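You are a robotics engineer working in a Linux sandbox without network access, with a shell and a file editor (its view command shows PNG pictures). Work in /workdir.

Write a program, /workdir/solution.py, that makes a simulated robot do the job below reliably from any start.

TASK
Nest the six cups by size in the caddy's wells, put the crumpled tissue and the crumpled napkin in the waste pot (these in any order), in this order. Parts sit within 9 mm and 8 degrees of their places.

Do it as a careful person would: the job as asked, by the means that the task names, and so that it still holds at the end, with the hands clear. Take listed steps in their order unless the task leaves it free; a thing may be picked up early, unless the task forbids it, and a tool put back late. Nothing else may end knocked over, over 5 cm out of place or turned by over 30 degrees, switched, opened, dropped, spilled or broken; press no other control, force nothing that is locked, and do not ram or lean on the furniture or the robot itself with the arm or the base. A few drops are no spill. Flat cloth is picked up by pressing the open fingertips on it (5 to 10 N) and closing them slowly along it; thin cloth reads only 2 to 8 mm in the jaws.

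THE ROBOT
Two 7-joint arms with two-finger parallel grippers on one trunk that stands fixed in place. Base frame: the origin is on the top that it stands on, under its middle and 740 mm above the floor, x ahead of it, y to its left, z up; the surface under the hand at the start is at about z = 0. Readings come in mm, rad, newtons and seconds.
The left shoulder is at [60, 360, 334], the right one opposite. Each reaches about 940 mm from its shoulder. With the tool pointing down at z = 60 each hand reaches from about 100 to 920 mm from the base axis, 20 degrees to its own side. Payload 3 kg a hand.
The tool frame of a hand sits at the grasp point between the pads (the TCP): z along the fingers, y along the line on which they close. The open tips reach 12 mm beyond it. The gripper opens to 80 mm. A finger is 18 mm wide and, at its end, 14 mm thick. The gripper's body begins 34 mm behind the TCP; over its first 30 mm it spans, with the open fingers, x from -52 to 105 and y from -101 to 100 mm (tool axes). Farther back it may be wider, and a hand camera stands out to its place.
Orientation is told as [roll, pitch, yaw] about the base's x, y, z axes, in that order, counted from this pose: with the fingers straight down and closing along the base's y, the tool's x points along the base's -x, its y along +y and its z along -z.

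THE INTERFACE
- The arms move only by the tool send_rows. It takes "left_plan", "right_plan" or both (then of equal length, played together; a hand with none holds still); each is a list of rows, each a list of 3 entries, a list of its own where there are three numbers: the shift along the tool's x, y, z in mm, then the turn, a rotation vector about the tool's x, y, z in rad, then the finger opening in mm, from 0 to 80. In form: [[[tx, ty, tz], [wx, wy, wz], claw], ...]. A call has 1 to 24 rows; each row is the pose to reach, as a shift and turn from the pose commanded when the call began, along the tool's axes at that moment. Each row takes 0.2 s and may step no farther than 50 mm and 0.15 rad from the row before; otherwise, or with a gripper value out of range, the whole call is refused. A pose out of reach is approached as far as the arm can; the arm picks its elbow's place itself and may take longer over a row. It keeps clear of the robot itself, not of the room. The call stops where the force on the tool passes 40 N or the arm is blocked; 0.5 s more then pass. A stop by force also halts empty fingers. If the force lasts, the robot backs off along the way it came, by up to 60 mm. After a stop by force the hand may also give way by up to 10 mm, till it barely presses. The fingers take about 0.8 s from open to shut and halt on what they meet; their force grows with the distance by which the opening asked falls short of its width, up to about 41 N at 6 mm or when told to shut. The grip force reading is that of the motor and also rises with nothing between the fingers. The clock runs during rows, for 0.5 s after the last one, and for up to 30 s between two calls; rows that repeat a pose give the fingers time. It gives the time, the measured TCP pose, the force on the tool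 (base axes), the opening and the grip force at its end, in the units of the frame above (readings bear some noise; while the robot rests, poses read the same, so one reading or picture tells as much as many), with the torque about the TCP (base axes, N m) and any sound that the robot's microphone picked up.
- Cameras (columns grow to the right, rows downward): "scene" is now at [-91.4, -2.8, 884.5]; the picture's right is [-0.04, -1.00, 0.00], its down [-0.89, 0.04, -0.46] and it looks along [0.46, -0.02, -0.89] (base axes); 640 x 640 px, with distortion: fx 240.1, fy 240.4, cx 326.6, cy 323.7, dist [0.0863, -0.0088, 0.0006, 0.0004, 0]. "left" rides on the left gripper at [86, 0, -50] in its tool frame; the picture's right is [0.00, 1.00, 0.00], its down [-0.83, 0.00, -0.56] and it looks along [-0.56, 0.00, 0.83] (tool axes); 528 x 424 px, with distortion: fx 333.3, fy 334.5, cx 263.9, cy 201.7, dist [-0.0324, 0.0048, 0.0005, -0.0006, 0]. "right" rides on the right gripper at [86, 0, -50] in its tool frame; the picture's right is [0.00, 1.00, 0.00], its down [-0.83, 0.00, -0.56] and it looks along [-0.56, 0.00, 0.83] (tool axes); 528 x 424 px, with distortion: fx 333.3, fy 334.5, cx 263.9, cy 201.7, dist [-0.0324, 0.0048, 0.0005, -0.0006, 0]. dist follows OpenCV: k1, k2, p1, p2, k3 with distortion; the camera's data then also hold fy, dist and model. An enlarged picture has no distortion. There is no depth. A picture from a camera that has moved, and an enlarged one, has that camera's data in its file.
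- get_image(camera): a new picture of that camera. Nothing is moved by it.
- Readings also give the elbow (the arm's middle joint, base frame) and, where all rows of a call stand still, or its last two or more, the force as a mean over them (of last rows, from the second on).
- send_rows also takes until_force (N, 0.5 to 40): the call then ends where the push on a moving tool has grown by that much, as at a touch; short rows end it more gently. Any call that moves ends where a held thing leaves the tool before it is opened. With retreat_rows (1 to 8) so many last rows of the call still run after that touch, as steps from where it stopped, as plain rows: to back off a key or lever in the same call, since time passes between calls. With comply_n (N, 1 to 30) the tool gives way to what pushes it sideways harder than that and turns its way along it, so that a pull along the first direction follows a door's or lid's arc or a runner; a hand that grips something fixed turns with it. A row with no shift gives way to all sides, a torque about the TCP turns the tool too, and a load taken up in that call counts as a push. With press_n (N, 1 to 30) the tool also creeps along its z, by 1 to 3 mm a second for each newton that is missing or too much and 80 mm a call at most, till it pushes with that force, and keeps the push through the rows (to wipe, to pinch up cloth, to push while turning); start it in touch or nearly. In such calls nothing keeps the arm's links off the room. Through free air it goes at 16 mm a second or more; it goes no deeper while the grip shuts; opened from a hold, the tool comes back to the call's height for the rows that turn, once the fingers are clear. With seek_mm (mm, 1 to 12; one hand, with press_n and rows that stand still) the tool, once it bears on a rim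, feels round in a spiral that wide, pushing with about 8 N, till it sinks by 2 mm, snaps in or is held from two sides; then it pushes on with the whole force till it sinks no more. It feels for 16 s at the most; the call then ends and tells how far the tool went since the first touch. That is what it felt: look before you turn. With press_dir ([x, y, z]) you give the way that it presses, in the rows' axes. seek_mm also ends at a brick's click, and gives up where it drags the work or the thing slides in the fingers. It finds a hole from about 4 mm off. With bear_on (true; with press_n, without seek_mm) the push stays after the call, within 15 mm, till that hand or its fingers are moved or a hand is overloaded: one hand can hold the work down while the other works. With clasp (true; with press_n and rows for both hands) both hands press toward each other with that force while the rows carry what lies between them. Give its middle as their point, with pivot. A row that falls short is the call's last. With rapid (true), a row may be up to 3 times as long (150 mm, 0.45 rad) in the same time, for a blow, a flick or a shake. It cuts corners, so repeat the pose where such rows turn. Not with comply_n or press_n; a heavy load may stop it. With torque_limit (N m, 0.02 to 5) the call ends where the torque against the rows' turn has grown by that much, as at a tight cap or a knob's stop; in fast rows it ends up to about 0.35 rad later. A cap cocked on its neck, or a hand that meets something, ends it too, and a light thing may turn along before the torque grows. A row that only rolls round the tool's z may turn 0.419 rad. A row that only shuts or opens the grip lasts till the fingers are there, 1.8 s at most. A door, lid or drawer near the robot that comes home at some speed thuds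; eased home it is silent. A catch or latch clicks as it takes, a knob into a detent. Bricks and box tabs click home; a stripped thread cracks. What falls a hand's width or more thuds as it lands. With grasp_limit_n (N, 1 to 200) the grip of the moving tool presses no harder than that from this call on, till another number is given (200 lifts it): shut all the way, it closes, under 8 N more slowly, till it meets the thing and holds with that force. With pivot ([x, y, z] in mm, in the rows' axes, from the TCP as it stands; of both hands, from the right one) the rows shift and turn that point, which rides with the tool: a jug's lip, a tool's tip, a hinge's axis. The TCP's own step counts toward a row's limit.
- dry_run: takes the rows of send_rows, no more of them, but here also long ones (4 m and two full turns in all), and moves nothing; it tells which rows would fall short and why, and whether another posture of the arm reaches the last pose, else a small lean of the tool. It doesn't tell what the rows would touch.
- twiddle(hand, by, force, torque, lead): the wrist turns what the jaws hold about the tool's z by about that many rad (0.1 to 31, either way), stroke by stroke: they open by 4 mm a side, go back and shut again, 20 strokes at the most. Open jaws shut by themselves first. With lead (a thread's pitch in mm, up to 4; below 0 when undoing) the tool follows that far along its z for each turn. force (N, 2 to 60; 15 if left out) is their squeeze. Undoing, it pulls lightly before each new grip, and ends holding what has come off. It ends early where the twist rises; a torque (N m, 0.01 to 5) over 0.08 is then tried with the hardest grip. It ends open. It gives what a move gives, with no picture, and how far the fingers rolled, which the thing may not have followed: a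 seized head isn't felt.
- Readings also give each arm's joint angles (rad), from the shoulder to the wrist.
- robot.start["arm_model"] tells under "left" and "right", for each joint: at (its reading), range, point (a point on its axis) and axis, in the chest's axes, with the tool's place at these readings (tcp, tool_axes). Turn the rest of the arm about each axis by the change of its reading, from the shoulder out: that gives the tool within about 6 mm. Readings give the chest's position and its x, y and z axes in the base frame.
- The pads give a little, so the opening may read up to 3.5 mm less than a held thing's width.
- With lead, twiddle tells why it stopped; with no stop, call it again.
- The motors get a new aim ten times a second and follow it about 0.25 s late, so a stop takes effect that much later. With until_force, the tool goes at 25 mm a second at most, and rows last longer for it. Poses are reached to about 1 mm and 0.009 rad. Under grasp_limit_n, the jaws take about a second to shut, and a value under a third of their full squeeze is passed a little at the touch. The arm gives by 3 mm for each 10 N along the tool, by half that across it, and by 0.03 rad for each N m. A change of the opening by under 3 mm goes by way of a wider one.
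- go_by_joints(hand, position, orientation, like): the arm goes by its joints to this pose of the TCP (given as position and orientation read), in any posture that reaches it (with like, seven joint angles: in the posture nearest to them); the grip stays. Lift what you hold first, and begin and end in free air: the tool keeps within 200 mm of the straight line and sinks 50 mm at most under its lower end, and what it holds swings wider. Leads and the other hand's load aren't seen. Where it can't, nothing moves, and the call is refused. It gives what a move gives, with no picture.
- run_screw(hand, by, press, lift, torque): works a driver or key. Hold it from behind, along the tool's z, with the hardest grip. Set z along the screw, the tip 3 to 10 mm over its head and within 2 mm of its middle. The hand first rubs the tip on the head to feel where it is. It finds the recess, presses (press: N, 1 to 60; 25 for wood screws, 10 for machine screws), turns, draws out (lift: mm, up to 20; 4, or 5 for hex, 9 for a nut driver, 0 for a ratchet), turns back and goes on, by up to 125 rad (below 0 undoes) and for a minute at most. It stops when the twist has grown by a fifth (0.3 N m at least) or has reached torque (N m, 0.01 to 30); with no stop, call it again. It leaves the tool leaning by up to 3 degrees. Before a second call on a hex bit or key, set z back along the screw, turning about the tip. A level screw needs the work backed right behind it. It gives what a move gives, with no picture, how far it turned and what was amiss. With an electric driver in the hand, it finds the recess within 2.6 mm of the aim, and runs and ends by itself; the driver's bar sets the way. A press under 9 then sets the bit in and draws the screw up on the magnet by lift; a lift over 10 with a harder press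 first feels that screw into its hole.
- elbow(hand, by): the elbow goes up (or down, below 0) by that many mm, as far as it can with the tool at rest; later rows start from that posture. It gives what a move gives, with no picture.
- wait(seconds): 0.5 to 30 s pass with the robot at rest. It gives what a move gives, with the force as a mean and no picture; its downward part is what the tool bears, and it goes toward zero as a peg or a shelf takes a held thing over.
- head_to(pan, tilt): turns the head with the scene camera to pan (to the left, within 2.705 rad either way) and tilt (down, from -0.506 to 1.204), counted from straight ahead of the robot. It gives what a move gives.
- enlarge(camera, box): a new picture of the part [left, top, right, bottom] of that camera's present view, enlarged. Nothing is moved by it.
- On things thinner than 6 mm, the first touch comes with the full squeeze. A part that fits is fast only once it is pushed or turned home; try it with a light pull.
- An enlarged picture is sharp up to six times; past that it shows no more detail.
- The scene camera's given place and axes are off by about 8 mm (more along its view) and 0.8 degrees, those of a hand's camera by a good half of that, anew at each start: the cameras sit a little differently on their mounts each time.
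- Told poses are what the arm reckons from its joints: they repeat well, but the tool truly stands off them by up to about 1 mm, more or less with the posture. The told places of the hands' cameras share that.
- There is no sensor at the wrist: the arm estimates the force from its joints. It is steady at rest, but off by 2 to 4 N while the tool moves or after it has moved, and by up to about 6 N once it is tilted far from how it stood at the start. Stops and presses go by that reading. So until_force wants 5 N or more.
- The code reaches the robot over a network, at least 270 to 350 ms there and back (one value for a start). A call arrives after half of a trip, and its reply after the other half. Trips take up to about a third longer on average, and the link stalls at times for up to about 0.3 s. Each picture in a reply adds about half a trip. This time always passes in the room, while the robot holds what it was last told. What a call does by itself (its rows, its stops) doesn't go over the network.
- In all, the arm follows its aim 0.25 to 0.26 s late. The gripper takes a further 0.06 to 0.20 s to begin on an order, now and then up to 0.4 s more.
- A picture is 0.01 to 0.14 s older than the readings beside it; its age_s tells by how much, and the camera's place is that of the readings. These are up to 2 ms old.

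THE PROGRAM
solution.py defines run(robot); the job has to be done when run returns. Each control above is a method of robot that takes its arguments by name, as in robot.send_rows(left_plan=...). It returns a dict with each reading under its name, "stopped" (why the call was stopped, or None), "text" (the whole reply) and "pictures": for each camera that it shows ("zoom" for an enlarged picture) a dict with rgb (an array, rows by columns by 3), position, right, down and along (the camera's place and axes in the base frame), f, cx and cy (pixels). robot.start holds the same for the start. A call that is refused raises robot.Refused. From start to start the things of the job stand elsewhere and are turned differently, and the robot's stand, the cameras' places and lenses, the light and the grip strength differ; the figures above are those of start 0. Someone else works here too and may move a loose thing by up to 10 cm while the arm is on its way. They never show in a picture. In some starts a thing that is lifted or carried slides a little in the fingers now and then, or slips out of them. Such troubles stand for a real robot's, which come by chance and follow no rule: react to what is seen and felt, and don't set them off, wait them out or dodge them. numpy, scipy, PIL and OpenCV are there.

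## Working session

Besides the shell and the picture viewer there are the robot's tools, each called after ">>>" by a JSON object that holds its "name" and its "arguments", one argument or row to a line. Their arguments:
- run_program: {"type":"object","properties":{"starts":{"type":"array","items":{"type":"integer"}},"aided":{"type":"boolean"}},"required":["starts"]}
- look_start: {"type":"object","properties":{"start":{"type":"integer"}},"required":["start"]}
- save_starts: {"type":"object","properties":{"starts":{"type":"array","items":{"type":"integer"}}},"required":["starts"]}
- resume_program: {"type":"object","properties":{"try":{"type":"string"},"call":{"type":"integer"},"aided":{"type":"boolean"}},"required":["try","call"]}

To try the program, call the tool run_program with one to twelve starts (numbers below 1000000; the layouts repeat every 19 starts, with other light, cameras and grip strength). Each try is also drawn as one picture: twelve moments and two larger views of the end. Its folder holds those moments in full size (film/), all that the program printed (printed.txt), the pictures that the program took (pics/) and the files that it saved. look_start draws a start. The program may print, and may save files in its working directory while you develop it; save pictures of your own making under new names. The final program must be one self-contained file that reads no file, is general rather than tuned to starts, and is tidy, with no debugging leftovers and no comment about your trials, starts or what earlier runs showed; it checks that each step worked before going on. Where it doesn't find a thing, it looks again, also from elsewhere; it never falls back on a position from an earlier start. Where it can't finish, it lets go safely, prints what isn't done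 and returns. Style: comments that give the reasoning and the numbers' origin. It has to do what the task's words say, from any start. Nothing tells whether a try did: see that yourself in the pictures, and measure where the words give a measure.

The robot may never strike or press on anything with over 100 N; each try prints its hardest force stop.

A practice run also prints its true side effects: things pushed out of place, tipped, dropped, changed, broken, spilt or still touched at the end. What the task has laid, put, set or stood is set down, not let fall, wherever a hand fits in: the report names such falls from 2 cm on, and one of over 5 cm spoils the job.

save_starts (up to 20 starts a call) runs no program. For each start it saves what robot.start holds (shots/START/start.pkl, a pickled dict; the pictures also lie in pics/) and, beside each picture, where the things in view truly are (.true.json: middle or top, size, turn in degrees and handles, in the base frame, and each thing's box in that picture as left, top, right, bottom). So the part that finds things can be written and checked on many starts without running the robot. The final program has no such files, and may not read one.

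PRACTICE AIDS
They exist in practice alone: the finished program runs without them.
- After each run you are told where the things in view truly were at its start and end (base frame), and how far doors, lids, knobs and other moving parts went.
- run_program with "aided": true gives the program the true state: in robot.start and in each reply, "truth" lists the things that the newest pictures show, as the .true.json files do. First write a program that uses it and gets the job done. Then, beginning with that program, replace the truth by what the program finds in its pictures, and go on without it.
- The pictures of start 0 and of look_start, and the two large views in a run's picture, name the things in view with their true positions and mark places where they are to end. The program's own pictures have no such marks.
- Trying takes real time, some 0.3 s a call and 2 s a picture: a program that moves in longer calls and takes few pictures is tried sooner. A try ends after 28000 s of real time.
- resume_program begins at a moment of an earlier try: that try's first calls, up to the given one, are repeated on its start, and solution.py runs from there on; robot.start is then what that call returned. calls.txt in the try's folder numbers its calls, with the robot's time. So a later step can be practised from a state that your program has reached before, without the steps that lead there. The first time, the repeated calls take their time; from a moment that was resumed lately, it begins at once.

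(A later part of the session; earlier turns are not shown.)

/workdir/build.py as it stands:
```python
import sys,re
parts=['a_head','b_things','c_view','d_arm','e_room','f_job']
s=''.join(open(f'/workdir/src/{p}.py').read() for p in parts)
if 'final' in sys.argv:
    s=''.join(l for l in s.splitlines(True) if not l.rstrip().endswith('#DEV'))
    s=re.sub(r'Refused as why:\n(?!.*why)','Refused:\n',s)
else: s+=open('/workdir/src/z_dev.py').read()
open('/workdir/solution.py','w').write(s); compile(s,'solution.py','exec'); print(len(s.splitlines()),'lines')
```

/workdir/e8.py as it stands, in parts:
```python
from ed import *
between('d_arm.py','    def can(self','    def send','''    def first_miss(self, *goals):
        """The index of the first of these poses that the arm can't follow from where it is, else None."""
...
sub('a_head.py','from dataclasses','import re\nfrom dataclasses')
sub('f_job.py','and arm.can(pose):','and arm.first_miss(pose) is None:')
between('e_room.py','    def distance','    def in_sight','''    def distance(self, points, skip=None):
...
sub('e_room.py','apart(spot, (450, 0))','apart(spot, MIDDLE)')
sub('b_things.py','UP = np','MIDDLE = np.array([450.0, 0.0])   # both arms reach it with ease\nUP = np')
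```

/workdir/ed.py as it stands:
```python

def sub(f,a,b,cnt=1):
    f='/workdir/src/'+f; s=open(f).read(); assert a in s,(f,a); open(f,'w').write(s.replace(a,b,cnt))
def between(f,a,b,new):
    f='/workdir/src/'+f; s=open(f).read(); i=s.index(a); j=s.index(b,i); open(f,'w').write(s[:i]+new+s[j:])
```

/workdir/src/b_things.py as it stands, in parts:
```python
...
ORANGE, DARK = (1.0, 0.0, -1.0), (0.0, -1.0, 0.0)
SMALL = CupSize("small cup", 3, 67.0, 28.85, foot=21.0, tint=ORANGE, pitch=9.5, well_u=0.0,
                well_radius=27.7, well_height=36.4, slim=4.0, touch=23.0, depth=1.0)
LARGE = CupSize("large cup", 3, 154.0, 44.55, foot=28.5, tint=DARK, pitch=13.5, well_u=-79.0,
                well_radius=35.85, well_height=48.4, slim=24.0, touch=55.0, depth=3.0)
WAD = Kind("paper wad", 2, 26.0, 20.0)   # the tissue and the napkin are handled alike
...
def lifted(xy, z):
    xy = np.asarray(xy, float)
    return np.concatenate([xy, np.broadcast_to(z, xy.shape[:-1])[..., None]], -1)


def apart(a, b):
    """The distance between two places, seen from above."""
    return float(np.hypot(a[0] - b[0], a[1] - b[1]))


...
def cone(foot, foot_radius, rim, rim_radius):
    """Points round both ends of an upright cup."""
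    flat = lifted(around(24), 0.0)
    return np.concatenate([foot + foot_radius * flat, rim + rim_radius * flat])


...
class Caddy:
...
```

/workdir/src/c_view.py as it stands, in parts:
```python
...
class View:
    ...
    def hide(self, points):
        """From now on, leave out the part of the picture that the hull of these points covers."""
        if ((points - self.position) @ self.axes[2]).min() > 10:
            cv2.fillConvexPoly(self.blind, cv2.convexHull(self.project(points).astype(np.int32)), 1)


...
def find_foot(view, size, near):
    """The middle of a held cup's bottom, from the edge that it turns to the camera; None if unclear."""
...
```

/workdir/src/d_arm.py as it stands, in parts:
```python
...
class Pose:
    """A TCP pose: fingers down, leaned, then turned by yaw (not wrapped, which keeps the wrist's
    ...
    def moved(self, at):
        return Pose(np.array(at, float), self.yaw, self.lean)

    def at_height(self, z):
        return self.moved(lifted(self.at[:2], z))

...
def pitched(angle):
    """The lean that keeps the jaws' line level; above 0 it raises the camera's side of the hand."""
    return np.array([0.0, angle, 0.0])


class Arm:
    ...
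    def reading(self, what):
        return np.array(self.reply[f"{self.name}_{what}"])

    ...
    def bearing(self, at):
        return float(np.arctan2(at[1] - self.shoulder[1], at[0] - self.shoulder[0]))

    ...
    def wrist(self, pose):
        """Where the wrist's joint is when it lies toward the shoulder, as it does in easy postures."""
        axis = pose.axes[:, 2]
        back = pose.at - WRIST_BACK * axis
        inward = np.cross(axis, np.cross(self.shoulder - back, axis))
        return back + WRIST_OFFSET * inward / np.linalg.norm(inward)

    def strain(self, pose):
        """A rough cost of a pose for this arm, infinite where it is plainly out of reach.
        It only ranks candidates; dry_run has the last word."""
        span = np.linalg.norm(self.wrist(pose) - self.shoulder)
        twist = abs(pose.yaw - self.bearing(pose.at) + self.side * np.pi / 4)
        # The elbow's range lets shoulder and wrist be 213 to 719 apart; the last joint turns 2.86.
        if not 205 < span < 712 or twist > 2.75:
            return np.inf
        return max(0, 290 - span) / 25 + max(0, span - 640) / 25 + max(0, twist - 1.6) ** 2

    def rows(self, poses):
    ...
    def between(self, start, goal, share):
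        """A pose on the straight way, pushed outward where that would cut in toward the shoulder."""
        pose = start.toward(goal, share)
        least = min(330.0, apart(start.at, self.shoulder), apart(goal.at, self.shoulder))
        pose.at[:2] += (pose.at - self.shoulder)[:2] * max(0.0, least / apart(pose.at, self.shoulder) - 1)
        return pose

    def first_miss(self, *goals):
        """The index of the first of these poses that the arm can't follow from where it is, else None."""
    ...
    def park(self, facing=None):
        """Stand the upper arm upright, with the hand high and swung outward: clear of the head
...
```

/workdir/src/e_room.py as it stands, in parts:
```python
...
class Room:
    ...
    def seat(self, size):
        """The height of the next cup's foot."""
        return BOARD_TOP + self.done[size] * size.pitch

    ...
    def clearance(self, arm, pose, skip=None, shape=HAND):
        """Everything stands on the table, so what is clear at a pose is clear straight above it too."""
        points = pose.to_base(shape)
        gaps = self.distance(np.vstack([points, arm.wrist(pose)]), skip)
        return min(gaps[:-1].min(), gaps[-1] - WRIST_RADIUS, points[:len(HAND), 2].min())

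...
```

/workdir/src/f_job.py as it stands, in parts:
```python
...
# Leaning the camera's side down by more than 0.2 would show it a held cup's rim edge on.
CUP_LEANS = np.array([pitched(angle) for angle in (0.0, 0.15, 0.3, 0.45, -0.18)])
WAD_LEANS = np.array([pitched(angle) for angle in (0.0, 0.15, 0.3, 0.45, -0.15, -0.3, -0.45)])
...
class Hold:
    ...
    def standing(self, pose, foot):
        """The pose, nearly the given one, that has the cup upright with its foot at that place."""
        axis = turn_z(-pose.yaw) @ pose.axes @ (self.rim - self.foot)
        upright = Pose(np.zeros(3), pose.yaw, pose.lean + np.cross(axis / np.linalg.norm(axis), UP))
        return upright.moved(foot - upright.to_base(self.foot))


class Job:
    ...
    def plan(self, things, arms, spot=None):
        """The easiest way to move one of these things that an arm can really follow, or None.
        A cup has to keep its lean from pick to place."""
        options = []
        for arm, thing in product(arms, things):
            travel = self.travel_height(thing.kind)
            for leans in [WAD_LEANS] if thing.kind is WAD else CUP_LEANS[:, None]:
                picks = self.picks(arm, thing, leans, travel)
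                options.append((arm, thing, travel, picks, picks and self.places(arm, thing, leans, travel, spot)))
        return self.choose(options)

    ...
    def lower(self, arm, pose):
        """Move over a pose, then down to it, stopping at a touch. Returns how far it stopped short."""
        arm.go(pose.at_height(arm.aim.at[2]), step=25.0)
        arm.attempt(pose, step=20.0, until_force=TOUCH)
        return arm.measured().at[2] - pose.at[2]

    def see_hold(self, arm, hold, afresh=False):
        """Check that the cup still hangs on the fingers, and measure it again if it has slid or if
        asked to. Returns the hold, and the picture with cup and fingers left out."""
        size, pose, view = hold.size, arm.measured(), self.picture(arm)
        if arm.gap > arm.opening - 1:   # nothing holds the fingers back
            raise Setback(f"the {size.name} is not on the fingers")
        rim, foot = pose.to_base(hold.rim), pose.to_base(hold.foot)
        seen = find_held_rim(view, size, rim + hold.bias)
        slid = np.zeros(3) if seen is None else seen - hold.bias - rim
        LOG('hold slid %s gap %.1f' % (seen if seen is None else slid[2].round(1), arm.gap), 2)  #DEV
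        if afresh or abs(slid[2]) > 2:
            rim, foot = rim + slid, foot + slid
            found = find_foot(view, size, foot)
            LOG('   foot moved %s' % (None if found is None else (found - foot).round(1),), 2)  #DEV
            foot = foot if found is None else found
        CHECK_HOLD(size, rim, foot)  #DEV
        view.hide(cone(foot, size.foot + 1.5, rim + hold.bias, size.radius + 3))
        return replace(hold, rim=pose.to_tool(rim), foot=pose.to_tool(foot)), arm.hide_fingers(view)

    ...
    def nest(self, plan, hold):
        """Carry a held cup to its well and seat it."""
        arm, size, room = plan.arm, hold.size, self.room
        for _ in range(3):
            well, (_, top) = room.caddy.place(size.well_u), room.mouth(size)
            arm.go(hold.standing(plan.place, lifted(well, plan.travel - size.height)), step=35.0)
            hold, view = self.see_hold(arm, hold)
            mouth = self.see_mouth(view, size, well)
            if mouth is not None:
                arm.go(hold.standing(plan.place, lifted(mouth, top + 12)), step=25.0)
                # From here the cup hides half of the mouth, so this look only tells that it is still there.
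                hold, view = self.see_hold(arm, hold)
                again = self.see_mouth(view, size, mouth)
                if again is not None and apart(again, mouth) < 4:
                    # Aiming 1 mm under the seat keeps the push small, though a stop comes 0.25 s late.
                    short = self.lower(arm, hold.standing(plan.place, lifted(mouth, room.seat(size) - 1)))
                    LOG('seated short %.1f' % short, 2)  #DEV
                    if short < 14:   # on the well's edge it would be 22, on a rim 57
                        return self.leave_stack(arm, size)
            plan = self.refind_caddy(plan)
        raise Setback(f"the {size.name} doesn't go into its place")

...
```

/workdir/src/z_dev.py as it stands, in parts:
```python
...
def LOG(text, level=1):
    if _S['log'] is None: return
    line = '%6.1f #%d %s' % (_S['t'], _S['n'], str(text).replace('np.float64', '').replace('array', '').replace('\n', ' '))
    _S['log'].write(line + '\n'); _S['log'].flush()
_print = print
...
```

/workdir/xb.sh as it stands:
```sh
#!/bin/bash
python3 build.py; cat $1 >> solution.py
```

```bash
cd /workdir; ls runs/018_start0/film; python3 - <<'EOF'
import cv2
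im=cv2.imread('runs/018_start0/film.png'); a=im[600:1000,120:520]; cv2.imwrite('m.png',cv2.resize(a[100:300,80:400],None,fx=4,fy=4,interpolation=cv2.INTER_CUBIC))
EOF
grep "seated\|stack\|pot \|wad" runs/018_start0/log.txt | cut -c1-170; grep "seated\|stack\|pot \|wad" runs/018_start9/log.txt | cut -c1-170; grep dry runs/018_start5/log.txt | head -30 | sed -e 's/hand would fall short: //; s/ (1 is at the shoulder)//; s/another posture of the arm reaches the last pose/AP/' | cut -c14-170 | awk 'NR%3==0'
```

```text
00_0s.png
01_29s.png
02_50s.png
03_78s.png
04_106s.png
05_135s.png
06_161s.png
07_205s.png
08_256s.png
09_326s.png
10_382s.png
11_472s.png
 109.9 #59 seated short 1.0
 113.4 #62 stack [-0.   3.2  1.2]
 160.9 #86 seated short 3.1
 164.5 #89 stack [-1.   3.4  1.3]
 210.4 #112 seated short 5.9
 214.0 #115 stack [-0.9  1.7  4.1]
 255.5 #137 seated short 0.4
 259.1 #140 stack [-0.2  3.   0.8]
 307.2 #163 seated short 3.4
 310.8 #166 stack [0.6 2.9 0.8]
 357.5 #189 seated short 4.1
 361.1 #192 stack [-0.2  2.9  2.7]
 377.0 #208 plan right paper wad at [ 280. -322.] cost 14.4 pick yaw 0.00 lean 0.45 room 37 place yaw 1.31 lean [-0.  -0.1] z 48 room 10 refusals 8
 381.0 #210 seen paper wad [ 281. -322.] err [-1.  1.]
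 381.0 #211 plan right paper wad at [ 281. -322.] cost 12.6 pick yaw 1.05 lean 0.45 room 37 place yaw 1.31 lean [-0.  -0.1] z 48 room 10 refusals 0
 388.1 #214 seen paper wad [ 281.  -323.5] err [-1.  -0.5]
 395.4 #217 wad gap 34.7
 401.1 #221 plan right paper wad at [ 281. -324.] cost 7.5 pick yaw 1.31 lean -0.10 room 127 place yaw 1.33 lean [-0.  -0.1] z 48 room 10 refusals 0
 410.7 #226 pot gap 34.5 z 49.3 short 0.6
 424.6 #236 plan left paper wad at [266. 416.] cost 11.4 pick yaw -0.00 lean 0.45 room 37 place yaw -1.83 lean [0.  0.3] z 57 room 10 refusals 0
 430.7 #238 seen paper wad [262.2 416.8] err [-0.8  0.8]
 430.7 #239 plan left paper wad at [262. 417.] cost 11.3 pick yaw -0.00 lean 0.45 room 37 place yaw -1.83 lean [0.  0.3] z 57 room 10 refusals 0
 435.7 #242 seen paper wad [261.7 416.8] err [-1.3  0.8]
 442.5 #245 wad gap 34.3
 449.6 #249 plan left paper wad at [262. 417.] cost 5.8 pick yaw -1.84 lean 0.30 room 129 place yaw -1.82 lean [0.  0.3] z 57 room 10 refusals 0
 458.9 #254 pot gap 34.2 z 62.2 short 5.2
 470.4 #263 paper wads in the caddy: 2 of 2
 115.3 #60 seated short 1.1
 118.8 #63 stack [-0.8 -0.2  0. ]
 166.5 #87 seated short 4.3
 170.2 #90 stack [-1.1 -0.1  0. ]
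 216.8 #114 seated short 5.4
 220.3 #117 stack [-1.  -1.2  1.2]
 261.9 #139 seated short 1.1
 265.6 #142 stack [-1.   0.9  0. ]
 310.6 #164 seated short 3.9
 314.3 #167 stack [-1.6  1.5  0. ]
 361.1 #190 seated short 3.2
 364.6 #193 stack [-1.2 -0.1 -0.8]
 376.0 #199 plan left paper wad at [363. 319.] cost 9.4 pick yaw 0.00 lean 0.30 room 43 place yaw -1.65 lean [0.  0.2] z 53 room 11 refusals 0
 380.0 #201 seen paper wad [366. 320.] err [ 0. -2.]
 380.0 #202 plan left paper wad at [366. 320.] cost 9.9 pick yaw -0.00 lean 0.30 room 43 place yaw -1.65 lean [0.  0.2] z 53 room 11 refusals 0
 384.9 #205 seen paper wad [364.5 320. ] err [-1.5 -2. ]
 391.3 #208 wad gap 34.9
 398.2 #212 plan left paper wad at [364. 320.] cost 7.2 pick yaw -1.65 lean 0.20 room 123 place yaw -1.63 lean [0.  0.2] z 53 room 11 refusals 0
 407.5 #217 pot gap 34.9 z 52.6 short -0.7
 428.0 #229 plan left paper wad at [ 378. -346.] cost 10.8 pick yaw -3.67 lean 0.30 room 43 place yaw -1.65 lean [0.  0.3] z 57 room 10 refusals 0
 438.3 #232 seen paper wad [ 380.5 -351.5] err [ 2.5 -3.5]
 438.3 #233 plan left paper wad at [ 380. -352.] cost 9.9 pick yaw -1.83 lean -0.15 room 49 place yaw -1.65 lean [0.  0.3] z 57 room 10 refusals 0
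 447.1 #236 seen paper wad [ 378.5 -349. ] err [ 0.5 -1. ]
 453.8 #239 wad gap 32.6
 460.4 #243 plan left paper wad at [ 378. -349.] cost 5.8 pick yaw -1.65 lean 0.30 room 128 place yaw -1.64 lean [0.  0.3] z 57 room 10 refusals 0
 469.4 #248 pot gap 32.6 z 57.0 short -0.1
 484.6 #258 paper wads in the caddy: 2 of 2
y left of 9: left row 5, 6, 7, 8 (row 5: the arm would meet the other arm; short by 109.0 mm and 0.576 rad; AP)
ry left of 10: left row 5, 6, 7, 8, 9, 10 (row 5: the arm would meet the other arm; short by 72.0 mm and 0.471 rad; AP)
ry left of 9: left row 5, 6, 7, 8 (row 5: the arm would meet the other arm; short by 72.0 mm and 0.244 rad; AP)
ry left of 9: left row 5, 6, 7, 8 (row 5: the arm would meet the other arm; short by 115.0 mm and 0.227 rad; AP)
ry left of 9: left row 5, 6, 7, 8 (row 5: the arm would meet the other arm; short by 45.0 mm and 0.105 rad; AP)
ry left of 9: left row 5, 6, 7, 8 (row 5: the arm would meet the other arm; short by 83.0 mm and 0.279 rad; AP)
ry left of 10: left row 5, 6, 7, 8, 9 (row 5: the arm would meet the other arm; short by 107.0 mm and 0.628 rad; AP)
ry left of 9: left row 5, 6, 7, 8 (row 5: the arm would meet the other arm; short by 88.0 mm and 0.192 rad; AP)
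ry left of 10: left row 5, 6, 7, 8 (row 5: the arm would meet the other arm; short by 68.0 mm and 0.14 rad; AP)
ry left of 10: left row 5, 6, 7, 8, 9, 10 (row 5: the arm would meet the other arm; short by 72.0 mm and 0.471 rad; AP)
```

View /workdir/m.png

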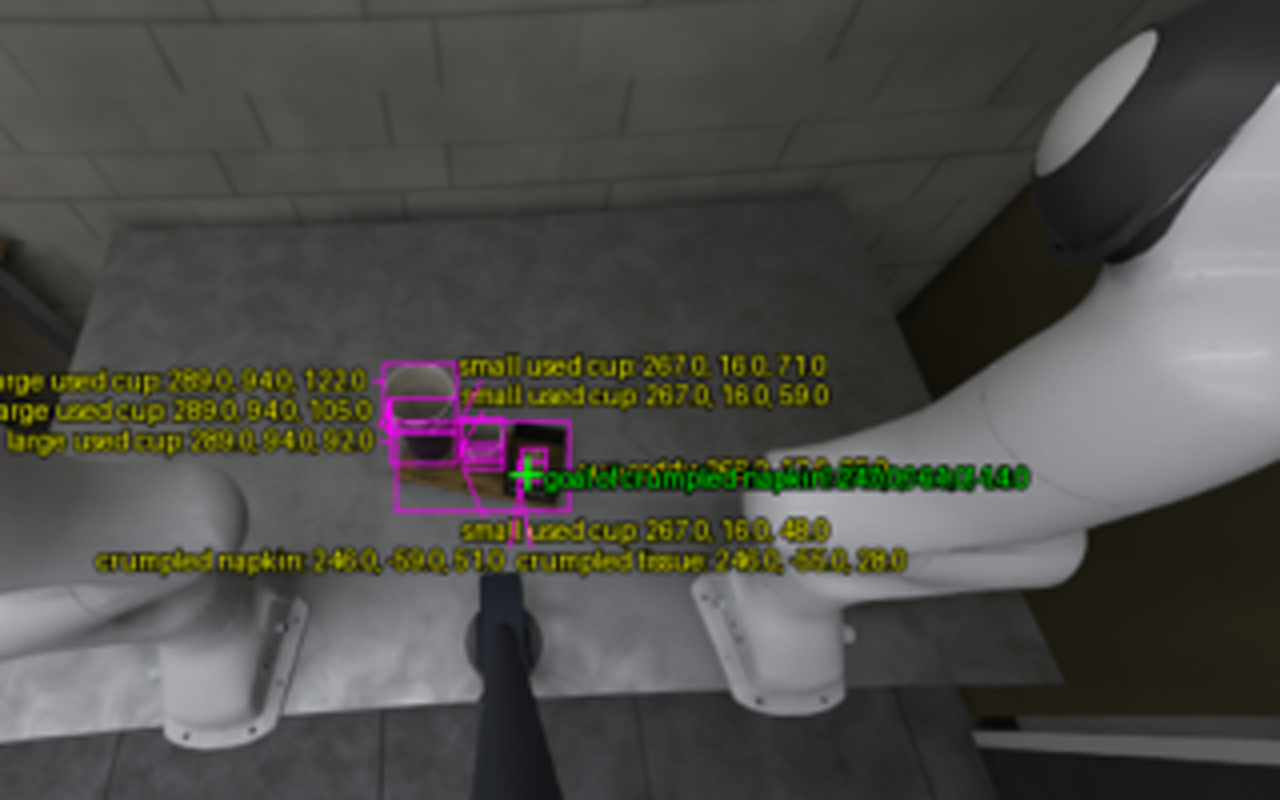

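```bash
cd /workdir; cat > x1.py <<'EOF'

def run(robot):
    job = Job(robot); room = job.room; room.done[SMALL]=2
    room.caddy=Caddy(np.array([186.,-82]),np.radians(-176))
    left, right = job.arms
    for arm in job.arms: arm.park()
    cup = np.array([110., -220])
    for facing in (right.bearing(cup), 0.6):
        right.park(facing); _print('facing', facing, right.reading('joint angles'))
        for yaw in (-2.9, -2.4, -1.9, -1.4, -0.9, 1.23-2*np.pi+0.9, 1.23, 0.6):
            for lean in (0.0, 0.2, 0.45):
                if yaw > 0 or yaw < -3.5: lean = -lean
                p = Pose(lifted(cup, 66.), yaw, pitched(lean)); out = ''
                for z in (66, 110, 170, 250):
                    m = left.first_miss(p.moved((260, -100, 250)), p.moved((220, -130, z)), p.at_height(z))
                    out += ' %d:%s' % (z, 'ok' if m is None else m)
                _print('yaw %.2f lean %.2f room %.0f' % (yaw, lean, room.clearance(left, p)), out)
EOF
./xb.sh x1.py
```

```text
1330 lines
```

>>> {"name": "run_program", "arguments": {
  "starts": [5],
  "aided": true
}}

```text
start 5: the program ran to its end; ended at 68 s after 197 calls; force stops 0; side effects: none; picture: runs/019_start5/film.png
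truly, at the start (base frame, mm): cup caddy middle [186.0, -82.0, 35.0], turned -176.0 degrees; small used cup middle [110.0, -220.0, 34.0], turned 123.0 degrees; small used cup middle [388.0, -30.0, 34.0], turned -132.0 degrees; small used cup middle [459.0, -134.0, 34.0], turned 111.0 degrees; large used cup middle [294.0, 131.0, 78.0], turned -64.0 degrees; large used cup middle [484.0, 158.0, 78.0], turned 151.0 degrees; large used cup middle [354.0, -257.0, 78.0], turned 164.0 degrees; crumpled tissue middle [210.0, -266.0, 14.0], turned 164.0 degrees; waste pot top [105.0, -87.0, 14.0], turned -176.0 degrees; crumpled napkin middle [215.0, 268.0, 12.0], turned 54.0 degrees
truly, at the end (base frame, mm): cup caddy middle [186.0, -82.0, 35.0], turned -176.0 degrees; small used cup middle [110.0, -220.0, 34.0], turned 123.0 degrees; small used cup middle [388.0, -30.0, 34.0], turned -132.0 degrees; small used cup middle [459.0, -134.0, 34.0], turned 111.0 degrees; large used cup middle [294.0, 131.0, 78.0], turned -64.0 degrees; large used cup middle [484.0, 158.0, 78.0], turned 151.0 degrees; large used cup middle [354.0, -257.0, 78.0], turned 164.0 degrees; crumpled tissue middle [210.0, -266.0, 14.0], turned 164.0 degrees; waste pot top [105.0, -87.0, 14.0], turned -176.0 degrees; crumpled napkin middle [215.0, 268.0, 12.0], turned 54.0 degrees
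an 0.20 room 26  66:2 110:2 170:2 250:2
yaw -2.90 lean 0.45 room 21  66:2 110:2 170:2 250:2
yaw -2.40 lean 0.00 room 28  66:2 110:2 170:2 250:2
yaw -2.40 lean 0.20 room 35  66:2 110:2 170:2 250:2
yaw -2.40 lean 0.45 room 41  66:1 110:1 170:1 250:2
yaw -1.90 lean 0.00 room 24  66:2 110:2 170:2 250:2
yaw -1.90 lean 0.20 room 48  66:2 110:2 170:2 250:2
yaw -1.90 lean 0.45 room 64  66:2 110:2 170:2 250:2
yaw -1.40 lean 0.00 room 44  66:2 110:2 170:2 250:2
yaw -1.40 lean 0.20 room 60  66:2 110:2 170:2 250:2
yaw -1.40 lean 0.45 room 76  66:2 110:2 170:2 250:2
yaw -0.90 lean 0.00 room 22  66:2 110:2 170:2 250:2
yaw -0.90 lean 0.20 room 28  66:2 110:2 170:2 250:2
yaw -0.90 lean 0.45 room 37  66:2 110:2 170:2 250:2
yaw -4.15 lean -0.00 room 27  66:2 110:2 170:2 250:2
yaw -4.15 lean -0.20 room 34  66:2 110:2 170:2 250:2
yaw -4.15 lean -0.45 room 44  66:2 110:2 170:2 250:2
yaw 1.23 lean -0.00 room 44  66:2 110:2 170:2 250:2
yaw 1.23 lean -0.20 room 52  66:2 110:2 170:2 250:2
yaw 1.23 lean -0.45 room 59  66:1 110:1 170:1 250:1
yaw 0.60 lean -0.00 room 30  66:2 110:2 170:2 250:2
yaw 0.60 lean -0.20 room 33  66:2 110:2 170:2 250:2
yaw 0.60 lean -0.45 room 36  66:2 110:1 170:1 250:2
facing 0.6 [-0.251  0.002 -0.298  1.546 -0.003  1.592  0.298]
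yaw -2.90 lean 0.00 room 30  66:2 110:2 170:2 250:2
yaw -2.90 lean 0.20 room 26  66:2 110:2 170:2 250:2
yaw -2.90 lean 0.45 room 21  66:2 110:2 170:2 250:2
yaw -2.40 lean 0.00 room 28  66:2 110:2 170:2 250:2
yaw -2.40 lean 0.20 room 35  66:2 110:2 170:2 250:2
yaw -2.40 lean 0.45 room 41  66:1 110:1 170:1 250:2
yaw -1.90 lean 0.00 room 24  66:2 110:2 170:2 250:2
yaw -1.90 lean 0.20 room 48  66:2 110:2 170:2 250:2
yaw -1.90 lean 0.45 room 64  66:2 110:2 170:2 250:2
yaw -1.40 lean 0.00 room 44  66:2 110:2 170:2 250:2
yaw -1.40 lean 0.20 room 60  66:2 110:2 170:2 250:2
yaw -1.40 lean 0.45 room 76  66:2 110:2 170:2 250:2
yaw -0.90 lean 0.00 room 22  66:2 110:2 170:2 250:2
yaw -0.90 lean 0.20 room 28  66:2 110:2 170:2 250:2
yaw -0.90 lean 0.45 room 37  66:2 110:2 170:2 250:2
yaw -4.15 lean -0.00 room 27  66:2 110:2 170:2 250:2
yaw -4.15 lean -0.20 room 34  66:2 110:2 170:2 250:2
yaw -4.15 lean -0.45 room 44  66:2 110:2 170:2 250:2
yaw 1.23 lean -0.00 room 44  66:2 110:2 170:2 250:2
yaw 1.23 lean -0.20 room 52  66:2 110:2 170:2 250:2
yaw 1.23 lean -0.45 room 59  66:1 110:1 170:1 250:1
yaw 0.60 lean -0.00 room 30  66:2 110:2 170:2 250:2
yaw 0.60 lean -0.20 room 33  66:2 110:2 170:2 250:2
yaw 0.60 lean -0.45 room 36  66:2 110:1 170:1 250:2
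```

```bash
cd /workdir; cat > x1.py <<'EOF'

def text(arm, *goals):
    poses, last = [], arm.aim
    for goal in goals:
        count = 1 + int(max(apart(goal.at, last.at) / 200, abs(goal.yaw - last.yaw) / 1.4))
        poses += [arm.between(last, goal, (i + 1) / count) for i in range(count)]; last = goal
    t = arm.robot.dry_run(**{f"{arm.name}_plan": arm.rows(poses)})['text']
    if 'fall short' not in t: return 'OK'
    m = re.search(r'row (\d+): (.*?); short by ([\d.]+) mm and ([\d.]+) rad;? ?(.*)', t)
    return '%s/%d %s %s %s' % (m[1], len(poses), m[2].replace('the arm would meet ', '').replace(' at its end (1 is at the shoulder)', ''), m[3], m[5].replace('another posture of the arm reaches the last pose', 'AP')[:90]) if m else t
def run(robot):
    job = Job(robot); room = job.room; room.done[SMALL]=2
    room.caddy=Caddy(np.array([186.,-82]),np.radians(-176))
    left, right = job.arms
    for arm in job.arms: arm.park()
    cup = np.array([110., -220])
    right.park(right.bearing(cup))
    for yaw in (-2.9, -2.4, -1.9):
        for lean in (0.45, 0.7, 1.0):
            p = Pose(lifted(cup, 66.), yaw, pitched(lean))
            _print('L yaw %.2f lean %.2f room %.0f' % (yaw, lean, room.clearance(left, p)), text(left, p.moved((300, -100, 250)), p.moved((220, -130, 110)), p.moved((160, -180, 100)), p))
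    for yaw in (-0.4, 0.4, 1.23, 2.0, 2.8):
        for lean in (0.0, 0.25, 0.45, 0.7):
            d = right.bearing(cup) - yaw
            p = Pose(lifted(cup, 66.), yaw, lean * np.array([-np.sin(d), np.cos(d), 0]))
            _print('R yaw %.2f lean %.2f room %.0f span %.0f' % (yaw, lean, room.clearance(right, p), np.linalg.norm(right.wrist(p) - right.shoulder)), text(right, p.moved((300, -150, 250)), p.moved((220, -130, 110)), p))
    _print(right.model['range'])
EOF
./xb.sh x1.py
```

```text
1330 lines
```

>>> {"name": "run_program", "arguments": {
  "starts": [5],
  "aided": true
}}

```text
start 5: the program ran to its end; ended at 20 s after 33 calls; force stops 0; side effects: none; picture: runs/020_start5/film.png
truly, at the start (base frame, mm): cup caddy middle [186.0, -82.0, 35.0], turned -176.0 degrees; small used cup middle [110.0, -220.0, 34.0], turned 123.0 degrees; small used cup middle [388.0, -30.0, 34.0], turned -132.0 degrees; small used cup middle [459.0, -134.0, 34.0], turned 111.0 degrees; large used cup middle [294.0, 131.0, 78.0], turned -64.0 degrees; large used cup middle [484.0, 158.0, 78.0], turned 151.0 degrees; large used cup middle [354.0, -257.0, 78.0], turned 164.0 degrees; crumpled tissue middle [210.0, -266.0, 14.0], turned 164.0 degrees; waste pot top [105.0, -87.0, 14.0], turned -176.0 degrees; crumpled napkin middle [215.0, 268.0, 12.0], turned 54.0 degrees
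truly, at the end (base frame, mm): cup caddy middle [186.0, -82.0, 35.0], turned -176.0 degrees; small used cup middle [110.0, -220.0, 34.0], turned 123.0 degrees; small used cup middle [388.0, -30.0, 34.0], turned -132.0 degrees; small used cup middle [459.0, -134.0, 34.0], turned 111.0 degrees; large used cup middle [294.0, 131.0, 78.0], turned -64.0 degrees; large used cup middle [484.0, 158.0, 78.0], turned 151.0 degrees; large used cup middle [354.0, -257.0, 78.0], turned 164.0 degrees; crumpled tissue middle [210.0, -266.0, 14.0], turned 164.0 degrees; waste pot top [105.0, -87.0, 14.0], turned -176.0 degrees; crumpled napkin middle [215.0, 268.0, 12.0], turned 54.0 degrees
 64 5/7 the other arm 52.0 no clear posture reaches the last pose from here)
L yaw -1.90 lean 1.00 room 43 5/7 the other arm 143.0 no clear posture reaches the last pose from here)
R yaw -0.40 lean 0.00 room 24 span 86 5/5 joint 4 123.0 no clear posture reaches the last pose from here)
R yaw -0.40 lean 0.25 room 3 span 123 5/5 joint 4 67.0 no clear posture reaches the last pose from here)
R yaw -0.40 lean 0.45 room -19 span 165 5/5 the robot's body 28.0 no clear posture reaches the last pose from here; it does with the tool turned by [-0.489,
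R yaw -0.40 lean 0.70 room -23 span 221 5/5 the robot's body 3.0 no clear posture reaches the last pose from here; it does with the tool turned by [-0.244,
R yaw 0.40 lean 0.00 room 30 span 86 5/5 joint 4 123.0 no clear posture reaches the last pose from here; it does with the tool turned by [-0.489,
R yaw 0.40 lean 0.25 room 5 span 123 5/5 joint 4 61.0 no clear posture reaches the last pose from here; it does with the tool turned by [-0.244,
R yaw 0.40 lean 0.45 room -15 span 165 5/5 joint 4 8.0 AP)
R yaw 0.40 lean 0.70 room -30 span 221 OK
R yaw 1.23 lean 0.00 room 44 span 86 5/5 joint 4 123.0 no clear posture reaches the last pose from here; it does with the tool turned by [-0.489,
R yaw 1.23 lean 0.25 room 31 span 123 5/5 joint 4 67.0 no clear posture reaches the last pose from here; it does with the tool turned by [-0.244,
R yaw 1.23 lean 0.45 room 18 span 165 5/5 joint 4 8.0 AP)
R yaw 1.23 lean 0.70 room -2 span 221 OK
R yaw 2.00 lean 0.00 room 37 span 86 5/5 joint 4 123.0 no clear posture reaches the last pose from here; it does with the tool turned by [-0.244,
R yaw 2.00 lean 0.25 room 27 span 123 5/5 joint 4 67.0 AP)
R yaw 2.00 lean 0.45 room 15 span 165 5/5 joint 4 8.0 AP)
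R yaw 2.00 lean 0.70 room -2 span 221 OK
R yaw 2.80 lean 0.00 room 23 span 86 5/5 joint 4 123.0 no clear posture reaches the last pose from here)
R yaw 2.80 lean 0.25 room 3 span 123 5/5 joint 4 67.0 no clear posture reaches the last pose from here; it does with the tool turned by [-0.489,
R yaw 2.80 lean 0.45 room -18 span 165 5/5 the robot's body 28.0 no clear posture reaches the last pose from here; it does with the tool turned by [-0.454,
R yaw 2.80 lean 0.70 room -29 span 221 5/5 the robot's body 3.0 no clear posture reaches the last pose from here; it does with the tool turned by [-0.227,
[[-2.86234, 2.86234], [-1.72788, 1.72788], [-2.86234, 2.86234], [0.10472, 3.03687], [-2.86234, 2.86234], [-0.57596, 3.12414], [-3.64774, 2.07694]]
```

```bash
cd /workdir; cat > e9.py <<'EOF'
from ed import *
sub('f_job.py','(0.0, 0.15, 0.3, 0.45, -0.18)])','(0.0, 0.15, 0.3, -0.18)])\nSTEEP_LEANS = np.array([pitched(angle) for angle in (0.43, 0.55)])   # too poor a hold and view for nesting')
sub('f_job.py','''            for leans in [WAD_LEANS] if thing.kind is WAD else CUP_LEANS[:, None]:''','''            cup_leans = CUP_LEANS if spot is None else np.vstack([CUP_LEANS, STEEP_LEANS])
            for leans in [WAD_LEANS] if thing.kind is WAD else cup_leans[:, None]:''')
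sub('d_arm.py','''        # The elbow's range lets shoulder and wrist be 213 to 719 apart; the last joint turns 2.86.
        if not 205 < span < 712''','''        # The elbow's range lets shoulder and wrist be 213 to 719 apart, and the arm gains some 40 more
        # at the near end by swinging the wrist aside. The last joint turns 2.86 either way.
        if not 172 < span < 712''')
sub('f_job.py','''            found = find_foot(view, size, foot)''','''            view.hide(cone(rim + hold.bias, 0.0, rim + hold.bias, size.radius + 2))   # it may hide the foot
            found = find_foot(view, size, foot)''')
sub('f_job.py','''                    LOG('seated short %.1f' % short, 2)  #DEV
''','''                    LOG('seated short %.1f force %s' % (short, arm.reading('force')), 2)  #DEV
                    if 2 < short < 14:   # the walls rub before the cup is home
                        short = self.lower(arm, hold.standing(plan.place, lifted(mouth, room.seat(size) - 1)))
                        LOG('seated again %.1f force %s' % (short, arm.reading('force')), 2)  #DEV
''')
sub('b_things.py','pitch=9.5','pitch=9.0'); sub('b_things.py','pitch=13.5','pitch=13.0')
EOF
python3 e9.py; python3 build.py
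```

```text
1337 lines
```

>>> {"name": "run_program", "arguments": {
  "starts": [5,16,17],
  "aided": true
}}

```text
start 5: the program ran to its end; ended at 409 s after 704 calls; force stops 1, the hardest at 41 N; side effects: none; picture: runs/021_start5/film.png
truly, at the start (base frame, mm): cup caddy middle [186.0, -82.0, 35.0], turned -176.0 degrees; small used cup middle [110.0, -220.0, 34.0], turned 123.0 degrees; small used cup middle [388.0, -30.0, 34.0], turned -132.0 degrees; small used cup middle [459.0, -134.0, 34.0], turned 111.0 degrees; large used cup middle [294.0, 131.0, 78.0], turned -64.0 degrees; large used cup middle [484.0, 158.0, 78.0], turned 151.0 degrees; large used cup middle [354.0, -257.0, 78.0], turned 164.0 degrees; crumpled tissue middle [210.0, -266.0, 14.0], turned 164.0 degrees; waste pot top [105.0, -87.0, 14.0], turned -176.0 degrees; crumpled napkin middle [215.0, 268.0, 12.0], turned 54.0 degrees
truly, at the end (base frame, mm): cup caddy middle [186.0, -82.0, 35.0], turned -176.0 degrees; small used cup middle [110.0, -220.0, 34.0], turned 123.0 degrees; small used cup middle [185.0, -83.0, 48.0], turned -126.0 degrees; small used cup middle [185.0, -83.0, 60.0], turned 115.0 degrees; large used cup middle [294.0, 131.0, 78.0], turned -64.0 degrees; large used cup middle [484.0, 158.0, 78.0], turned 151.0 degrees; large used cup middle [354.0, -257.0, 78.0], turned 164.0 degrees; crumpled tissue middle [210.0, -266.0, 14.0], turned 164.0 degrees; waste pot top [105.0, -87.0, 14.0], turned -176.0 degrees; crumpled napkin middle [215.0, 268.0, 12.0], turned 54.0 degrees
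Setback: the small cup is no longer where it was.
Setback: no arm has a clear way to a small cup.
Setback: no arm has a clear way to a small cup.
Setback: no arm has a clear way to a small cup.
Setback: no arm has a clear way to a small cup.
Setback: no arm has a clear way to a small cup.
Setback: no arm has a clear way to a small cup.
small cups in the caddy: 2 of 3
large cups in the caddy: 0 of 3
paper wads in the caddy: 0 of 2

start 16: the program ran to its end; ended at 694 s after 530 calls; force stops 0; side effects: none; picture: runs/021_start16/film.png
truly, at the start (base frame, mm): cup caddy middle [329.0, -171.0, 35.0], turned 27.0 degrees; small used cup middle [223.0, -368.0, 34.0], turned -145.0 degrees; small used cup middle [549.0, -47.0, 34.0], turned -104.0 degrees; small used cup middle [555.0, -155.0, 34.0], turned 136.0 degrees; large used cup middle [316.0, 115.0, 78.0], turned 143.0 degrees; large used cup middle [463.0, 85.0, 78.0], turned -92.0 degrees; large used cup middle [464.0, -359.0, 78.0], turned 18.0 degrees; crumpled tissue middle [342.0, -318.0, 14.0], turned 76.0 degrees; waste pot top [402.0, -135.0, 14.0], turned 27.0 degrees; crumpled napkin middle [278.0, 326.0, 12.0], turned 128.0 degrees
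truly, at the end (base frame, mm): cup caddy middle [329.0, -171.0, 35.0], turned 27.0 degrees; small used cup middle [223.0, -368.0, 34.0], turned -145.0 degrees; small used cup middle [329.0, -172.0, 59.0], turned -105.0 degrees; small used cup middle [329.0, -172.0, 48.0], turned 136.0 degrees; large used cup middle [316.0, 115.0, 78.0], turned 143.0 degrees; large used cup middle [463.0, 85.0, 78.0], turned -92.0 degrees; large used cup middle [464.0, -359.0, 78.0], turned 18.0 degrees; crumpled tissue middle [342.0, -318.0, 14.0], turned 76.0 degrees; waste pot top [402.0, -135.0, 14.0], turned 27.0 degrees; crumpled napkin middle [278.0, 326.0, 12.0], turned 128.0 degrees
Setback: the small cup is no longer where it was.
Setback: the small cup is no longer where it was.
Setback: the small cup is no longer where it was.
Setback: the small cup is no longer where it was.
Setback: the small cup is no longer where it was.
Setback: the small cup is no longer where it was.
Setback: the small cup is no longer where it was.
small cups in the caddy: 2 of 3
large cups in the caddy: 0 of 3
paper wads in the caddy: 0 of 2

start 17: the program ran to its end; ended at 513 s after 274 calls; force stops 0; side effects: none; picture: runs/021_start17/film.png
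truly, at the start (base frame, mm): cup caddy middle [250.0, -13.0, 35.0], turned -90.0 degrees; small used cup middle [264.0, -269.0, 34.0], turned -131.0 degrees; small used cup middle [389.0, 78.0, 34.0], turned 80.0 degrees; small used cup middle [426.0, -93.0, 34.0], turned -105.0 degrees; large used cup middle [143.0, 216.0, 78.0], turned -38.0 degrees; large used cup middle [280.0, 220.0, 78.0], turned -88.0 degrees; large used cup middle [390.0, -243.0, 78.0], turned 144.0 degrees; crumpled tissue middle [404.0, -361.0, 14.0], turned 156.0 degrees; waste pot top [250.0, -94.0, 14.0], turned -90.0 degrees; crumpled napkin middle [457.0, 344.0, 12.0], turned -39.0 degrees
truly, at the end (base frame, mm): cup caddy middle [250.0, -13.0, 35.0], turned -90.0 degrees; small used cup middle [248.0, -13.0, 66.0], turned 153.0 degrees; small used cup middle [248.0, -13.0, 48.0], turned 81.0 degrees; small used cup middle [248.0, -13.0, 57.0], turned -99.0 degrees; large used cup middle [249.0, 65.0, 124.0], turned -155.0 degrees; large used cup middle [249.0, 65.0, 108.0], turned -87.0 degrees; large used cup middle [249.0, 65.0, 92.0], turned 133.0 degrees; crumpled tissue middle [244.0, -72.0, 37.0], turned -96.0 degrees; waste pot top [249.0, -94.0, 14.0], turned -90.0 degrees; crumpled napkin middle [250.0, -100.0, 26.0], turned -82.0 degrees
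Setback: the small cup is no longer where it was.
small cups in the caddy: 3 of 3
large cups in the caddy: 3 of 3
paper wads in the caddy: 2 of 2
```

```bash
cd /workdir; grep "seated\|stack\|short [lr]" runs/021_start5/log.txt | cut -c1-260; grep -h "seated\|stack" runs/021_start1[67]/log.txt | cut -c1-100; echo; grep "dry" runs/021_start5/log.txt | sed -e 's/hand would fall short: //; s/ (1 is at the shoulder)//; s/another posture of the arm reaches the last pose/AP/' | cut -c14-150 | grep right | head -8; grep -v "score\|dry" runs/021_start16/log.txt | tail -12 | cut -c1-200;  grep -c dry runs/021_start16/log.txt; grep "plan" runs/021_start17/log.txt | cut -c1-170
```

```text
 112.3 #60 short left goal [184.8 -82.   79. ] now [184.6 -82.1  80.3]: stopped in row 4 (left hand): the force on the tool changed by as much as was asked; the commanded pose now lies on the row's line, as far along as the tool got
 112.3 #60 seated short 1.3 force [0.5 0.  0.8]
 115.7 #63 stack [-0.3  0.8  2.3]
 178.4 #95 short left goal [183.5 -81.9  88.5] now [183.6 -81.8  92.8]: stopped in row 6 (left hand): the force on the tool changed by as much as was asked; the commanded pose now lies on the row's line, as far along as the tool got
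 178.4 #95 seated short 4.3 force [0.  0.6 1.2]
 180.6 #97 short left goal [183.5 -81.9  88.5] now [183.5 -81.9  91.9]: stopped in row 1 (left hand): the force on the tool changed by as much as was asked; the commanded pose now lies on the row's line, as far along as the tool got
 180.6 #97 seated again 3.4 force [-0.5  0.3  0.8]
 184.0 #100 stack [-1.  -0.7  4.6]
 123.5 #59 seated short 1.2 force [-0.3  0.2  0.2]
 127.2 #62 stack [-0.1  0.6  1.2]
 173.2 #84 seated short 3.3 force [-1.4  0.5  5.1]
 175.3 #86 seated again 2.8 force [-1.2 -2.4  8.2]
 178.8 #89 stack [-1.   0.2  3.5]
 110.0 #59 seated short 1.6 force [ 0.1 -0.2  0.1]
 113.5 #62 stack [-0.3  0.4  1.2]
 172.1 #94 seated short 4.9 force [-0.4 -0.2  0.3]
 174.4 #96 seated again 4.3 force [-1.5  0.2 -0.3]
 177.9 #99 stack [-1.9 -0.1  1.2]
 223.7 #123 seated short 6.5 force [0.1 1.6 0.8]
 226.1 #125 seated again 6.5 force [1.3 0.9 1.8]
 229.5 #128 stack [-2.3  0.6  1.2]
 272.5 #151 seated short 1.6 force [ 0.1 -1.8  0.8]
 276.2 #154 stack [0.3 0.3 0.8]
 327.6 #177 seated short 3.9 force [-0.5 -0.5  2.1]
 330.0 #179 seated again 3.9 force [-0.3 -0.8  1.6]
 333.7 #182 stack [0.2 0.7 3.8]
 391.6 #207 seated short 7.0 force [1.2 0.1 2.1]
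 394.0 #209 seated again 6.9 force [ 1.1 -0.6  2.1]
 397.7 #212 stack [-0.9 -0.4  6.8]

 636.7 #475 searching
 642.8 #478 searching
 652.0 #482 searching
 657.2 #483 survey caddy [ 330. -172.] 27 err (([ 1., -2.]), (0.3)) l[ 464 -360]e1 l[462  85]e1 l[315 115]e1 s[ 223 -370]e2 p[ 342 -320]e3 p[277 325]e1
 659.2 #520 plan left small cup at [ 223. -370.] cost 9.4 pick yaw 0.52 lean 0.55 room 43 place yaw 0.26 lean [0.   0.55] z 66 room 25 refusals 11
 681.5 #523 seen small cup [ 222.8 -369.6] err [-0.2 -1.6]
 684.6 #525 near ring None
 684.6 #525 Setback: the small cup is no longer where it was.
 692.7 #530 survey caddy [ 330. -172.] 27 err (([ 1., -2.]), (0.3)) l[316 115]e0 l[463  85]e0 l[ 464 -360]e1 p[ 341 -317]e1 p[276 324]e2
 692.7 #530 small cups in the caddy: 2 of 3
 692.7 #530 large cups in the caddy: 0 of 3
 692.7 #530 paper wads in the caddy: 0 of 2
233
  77.6 #42 plan left small cup at [388.  78.] cost 0.4 pick yaw -1.57 lean 0.00 room 44 place yaw -1.57 lean [0. 0.] z 80 room 45 refusals 0
 119.2 #67 plan right small cup at [425. -94.] cost 0.7 pick yaw 0.52 lean 0.00 room 25 place yaw 0.52 lean [0. 0.] z 89 room 39 refusals 0
 136.4 #76 plan left small cup at [444.  -7.] cost 0.5 pick yaw -3.14 lean 0.00 room 90 place yaw -3.14 lean [0. 0.] z 89 room 39 refusals 0
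 191.3 #105 plan left small cup at [ 262. -270.] cost 1.6 pick yaw -0.26 lean 0.00 room 22 place yaw -1.57 lean [0. 0.] z 98 room 39 refusals 0
 236.3 #134 plan right large cup at [ 389. -244.] cost 0.9 pick yaw 0.52 lean 0.15 room 124 place yaw 0.52 lean [0.   0.15] z 165 room 43 refusals 0
 288.0 #160 plan right large cup at [280. 220.] cost 0.9 pick yaw 0.52 lean 0.00 room 31 place yaw 0.52 lean [0. 0.] z 178 room 41 refusals 0
 348.1 #189 plan right large cup at [142. 217.] cost 2.6 pick yaw 4.45 lean 0.30 room 38 place yaw 2.36 lean [0.  0.3] z 191 room 30 refusals 0
 406.5 #218 plan left paper wad at [456. 344.] cost 9.8 pick yaw 0.26 lean 0.00 room 54 place yaw -1.58 lean [0.  0.2] z 53 room 12 refusals 0
 412.9 #221 plan left paper wad at [456. 346.] cost 8.0 pick yaw -0.79 lean 0.00 room 54 place yaw -1.58 lean [0.  0.2] z 53 room 12 refusals 0
 434.6 #231 plan left paper wad at [460. 344.] cost 6.7 pick yaw -1.58 lean 0.20 room 124 place yaw -1.57 lean [0.  0.2] z 53 room 12 refusals 0
 456.7 #246 plan left paper wad at [ 402. -362.] cost 11.3 pick yaw -3.67 lean 0.30 room 43 place yaw -1.58 lean [0.  0.3] z 57 room 10 refusals 0
 470.3 #250 plan left paper wad at [ 403. -363.] cost 10.1 pick yaw -3.67 lean 0.30 room 43 place yaw -1.58 lean [0.  0.3] z 57 room 10 refusals 0
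 489.8 #260 plan left paper wad at [ 404. -362.] cost 5.8 pick yaw -1.59 lean 0.30 room 128 place yaw -1.57 lean [0.  0.3] z 57 room 10 refusals 0
```

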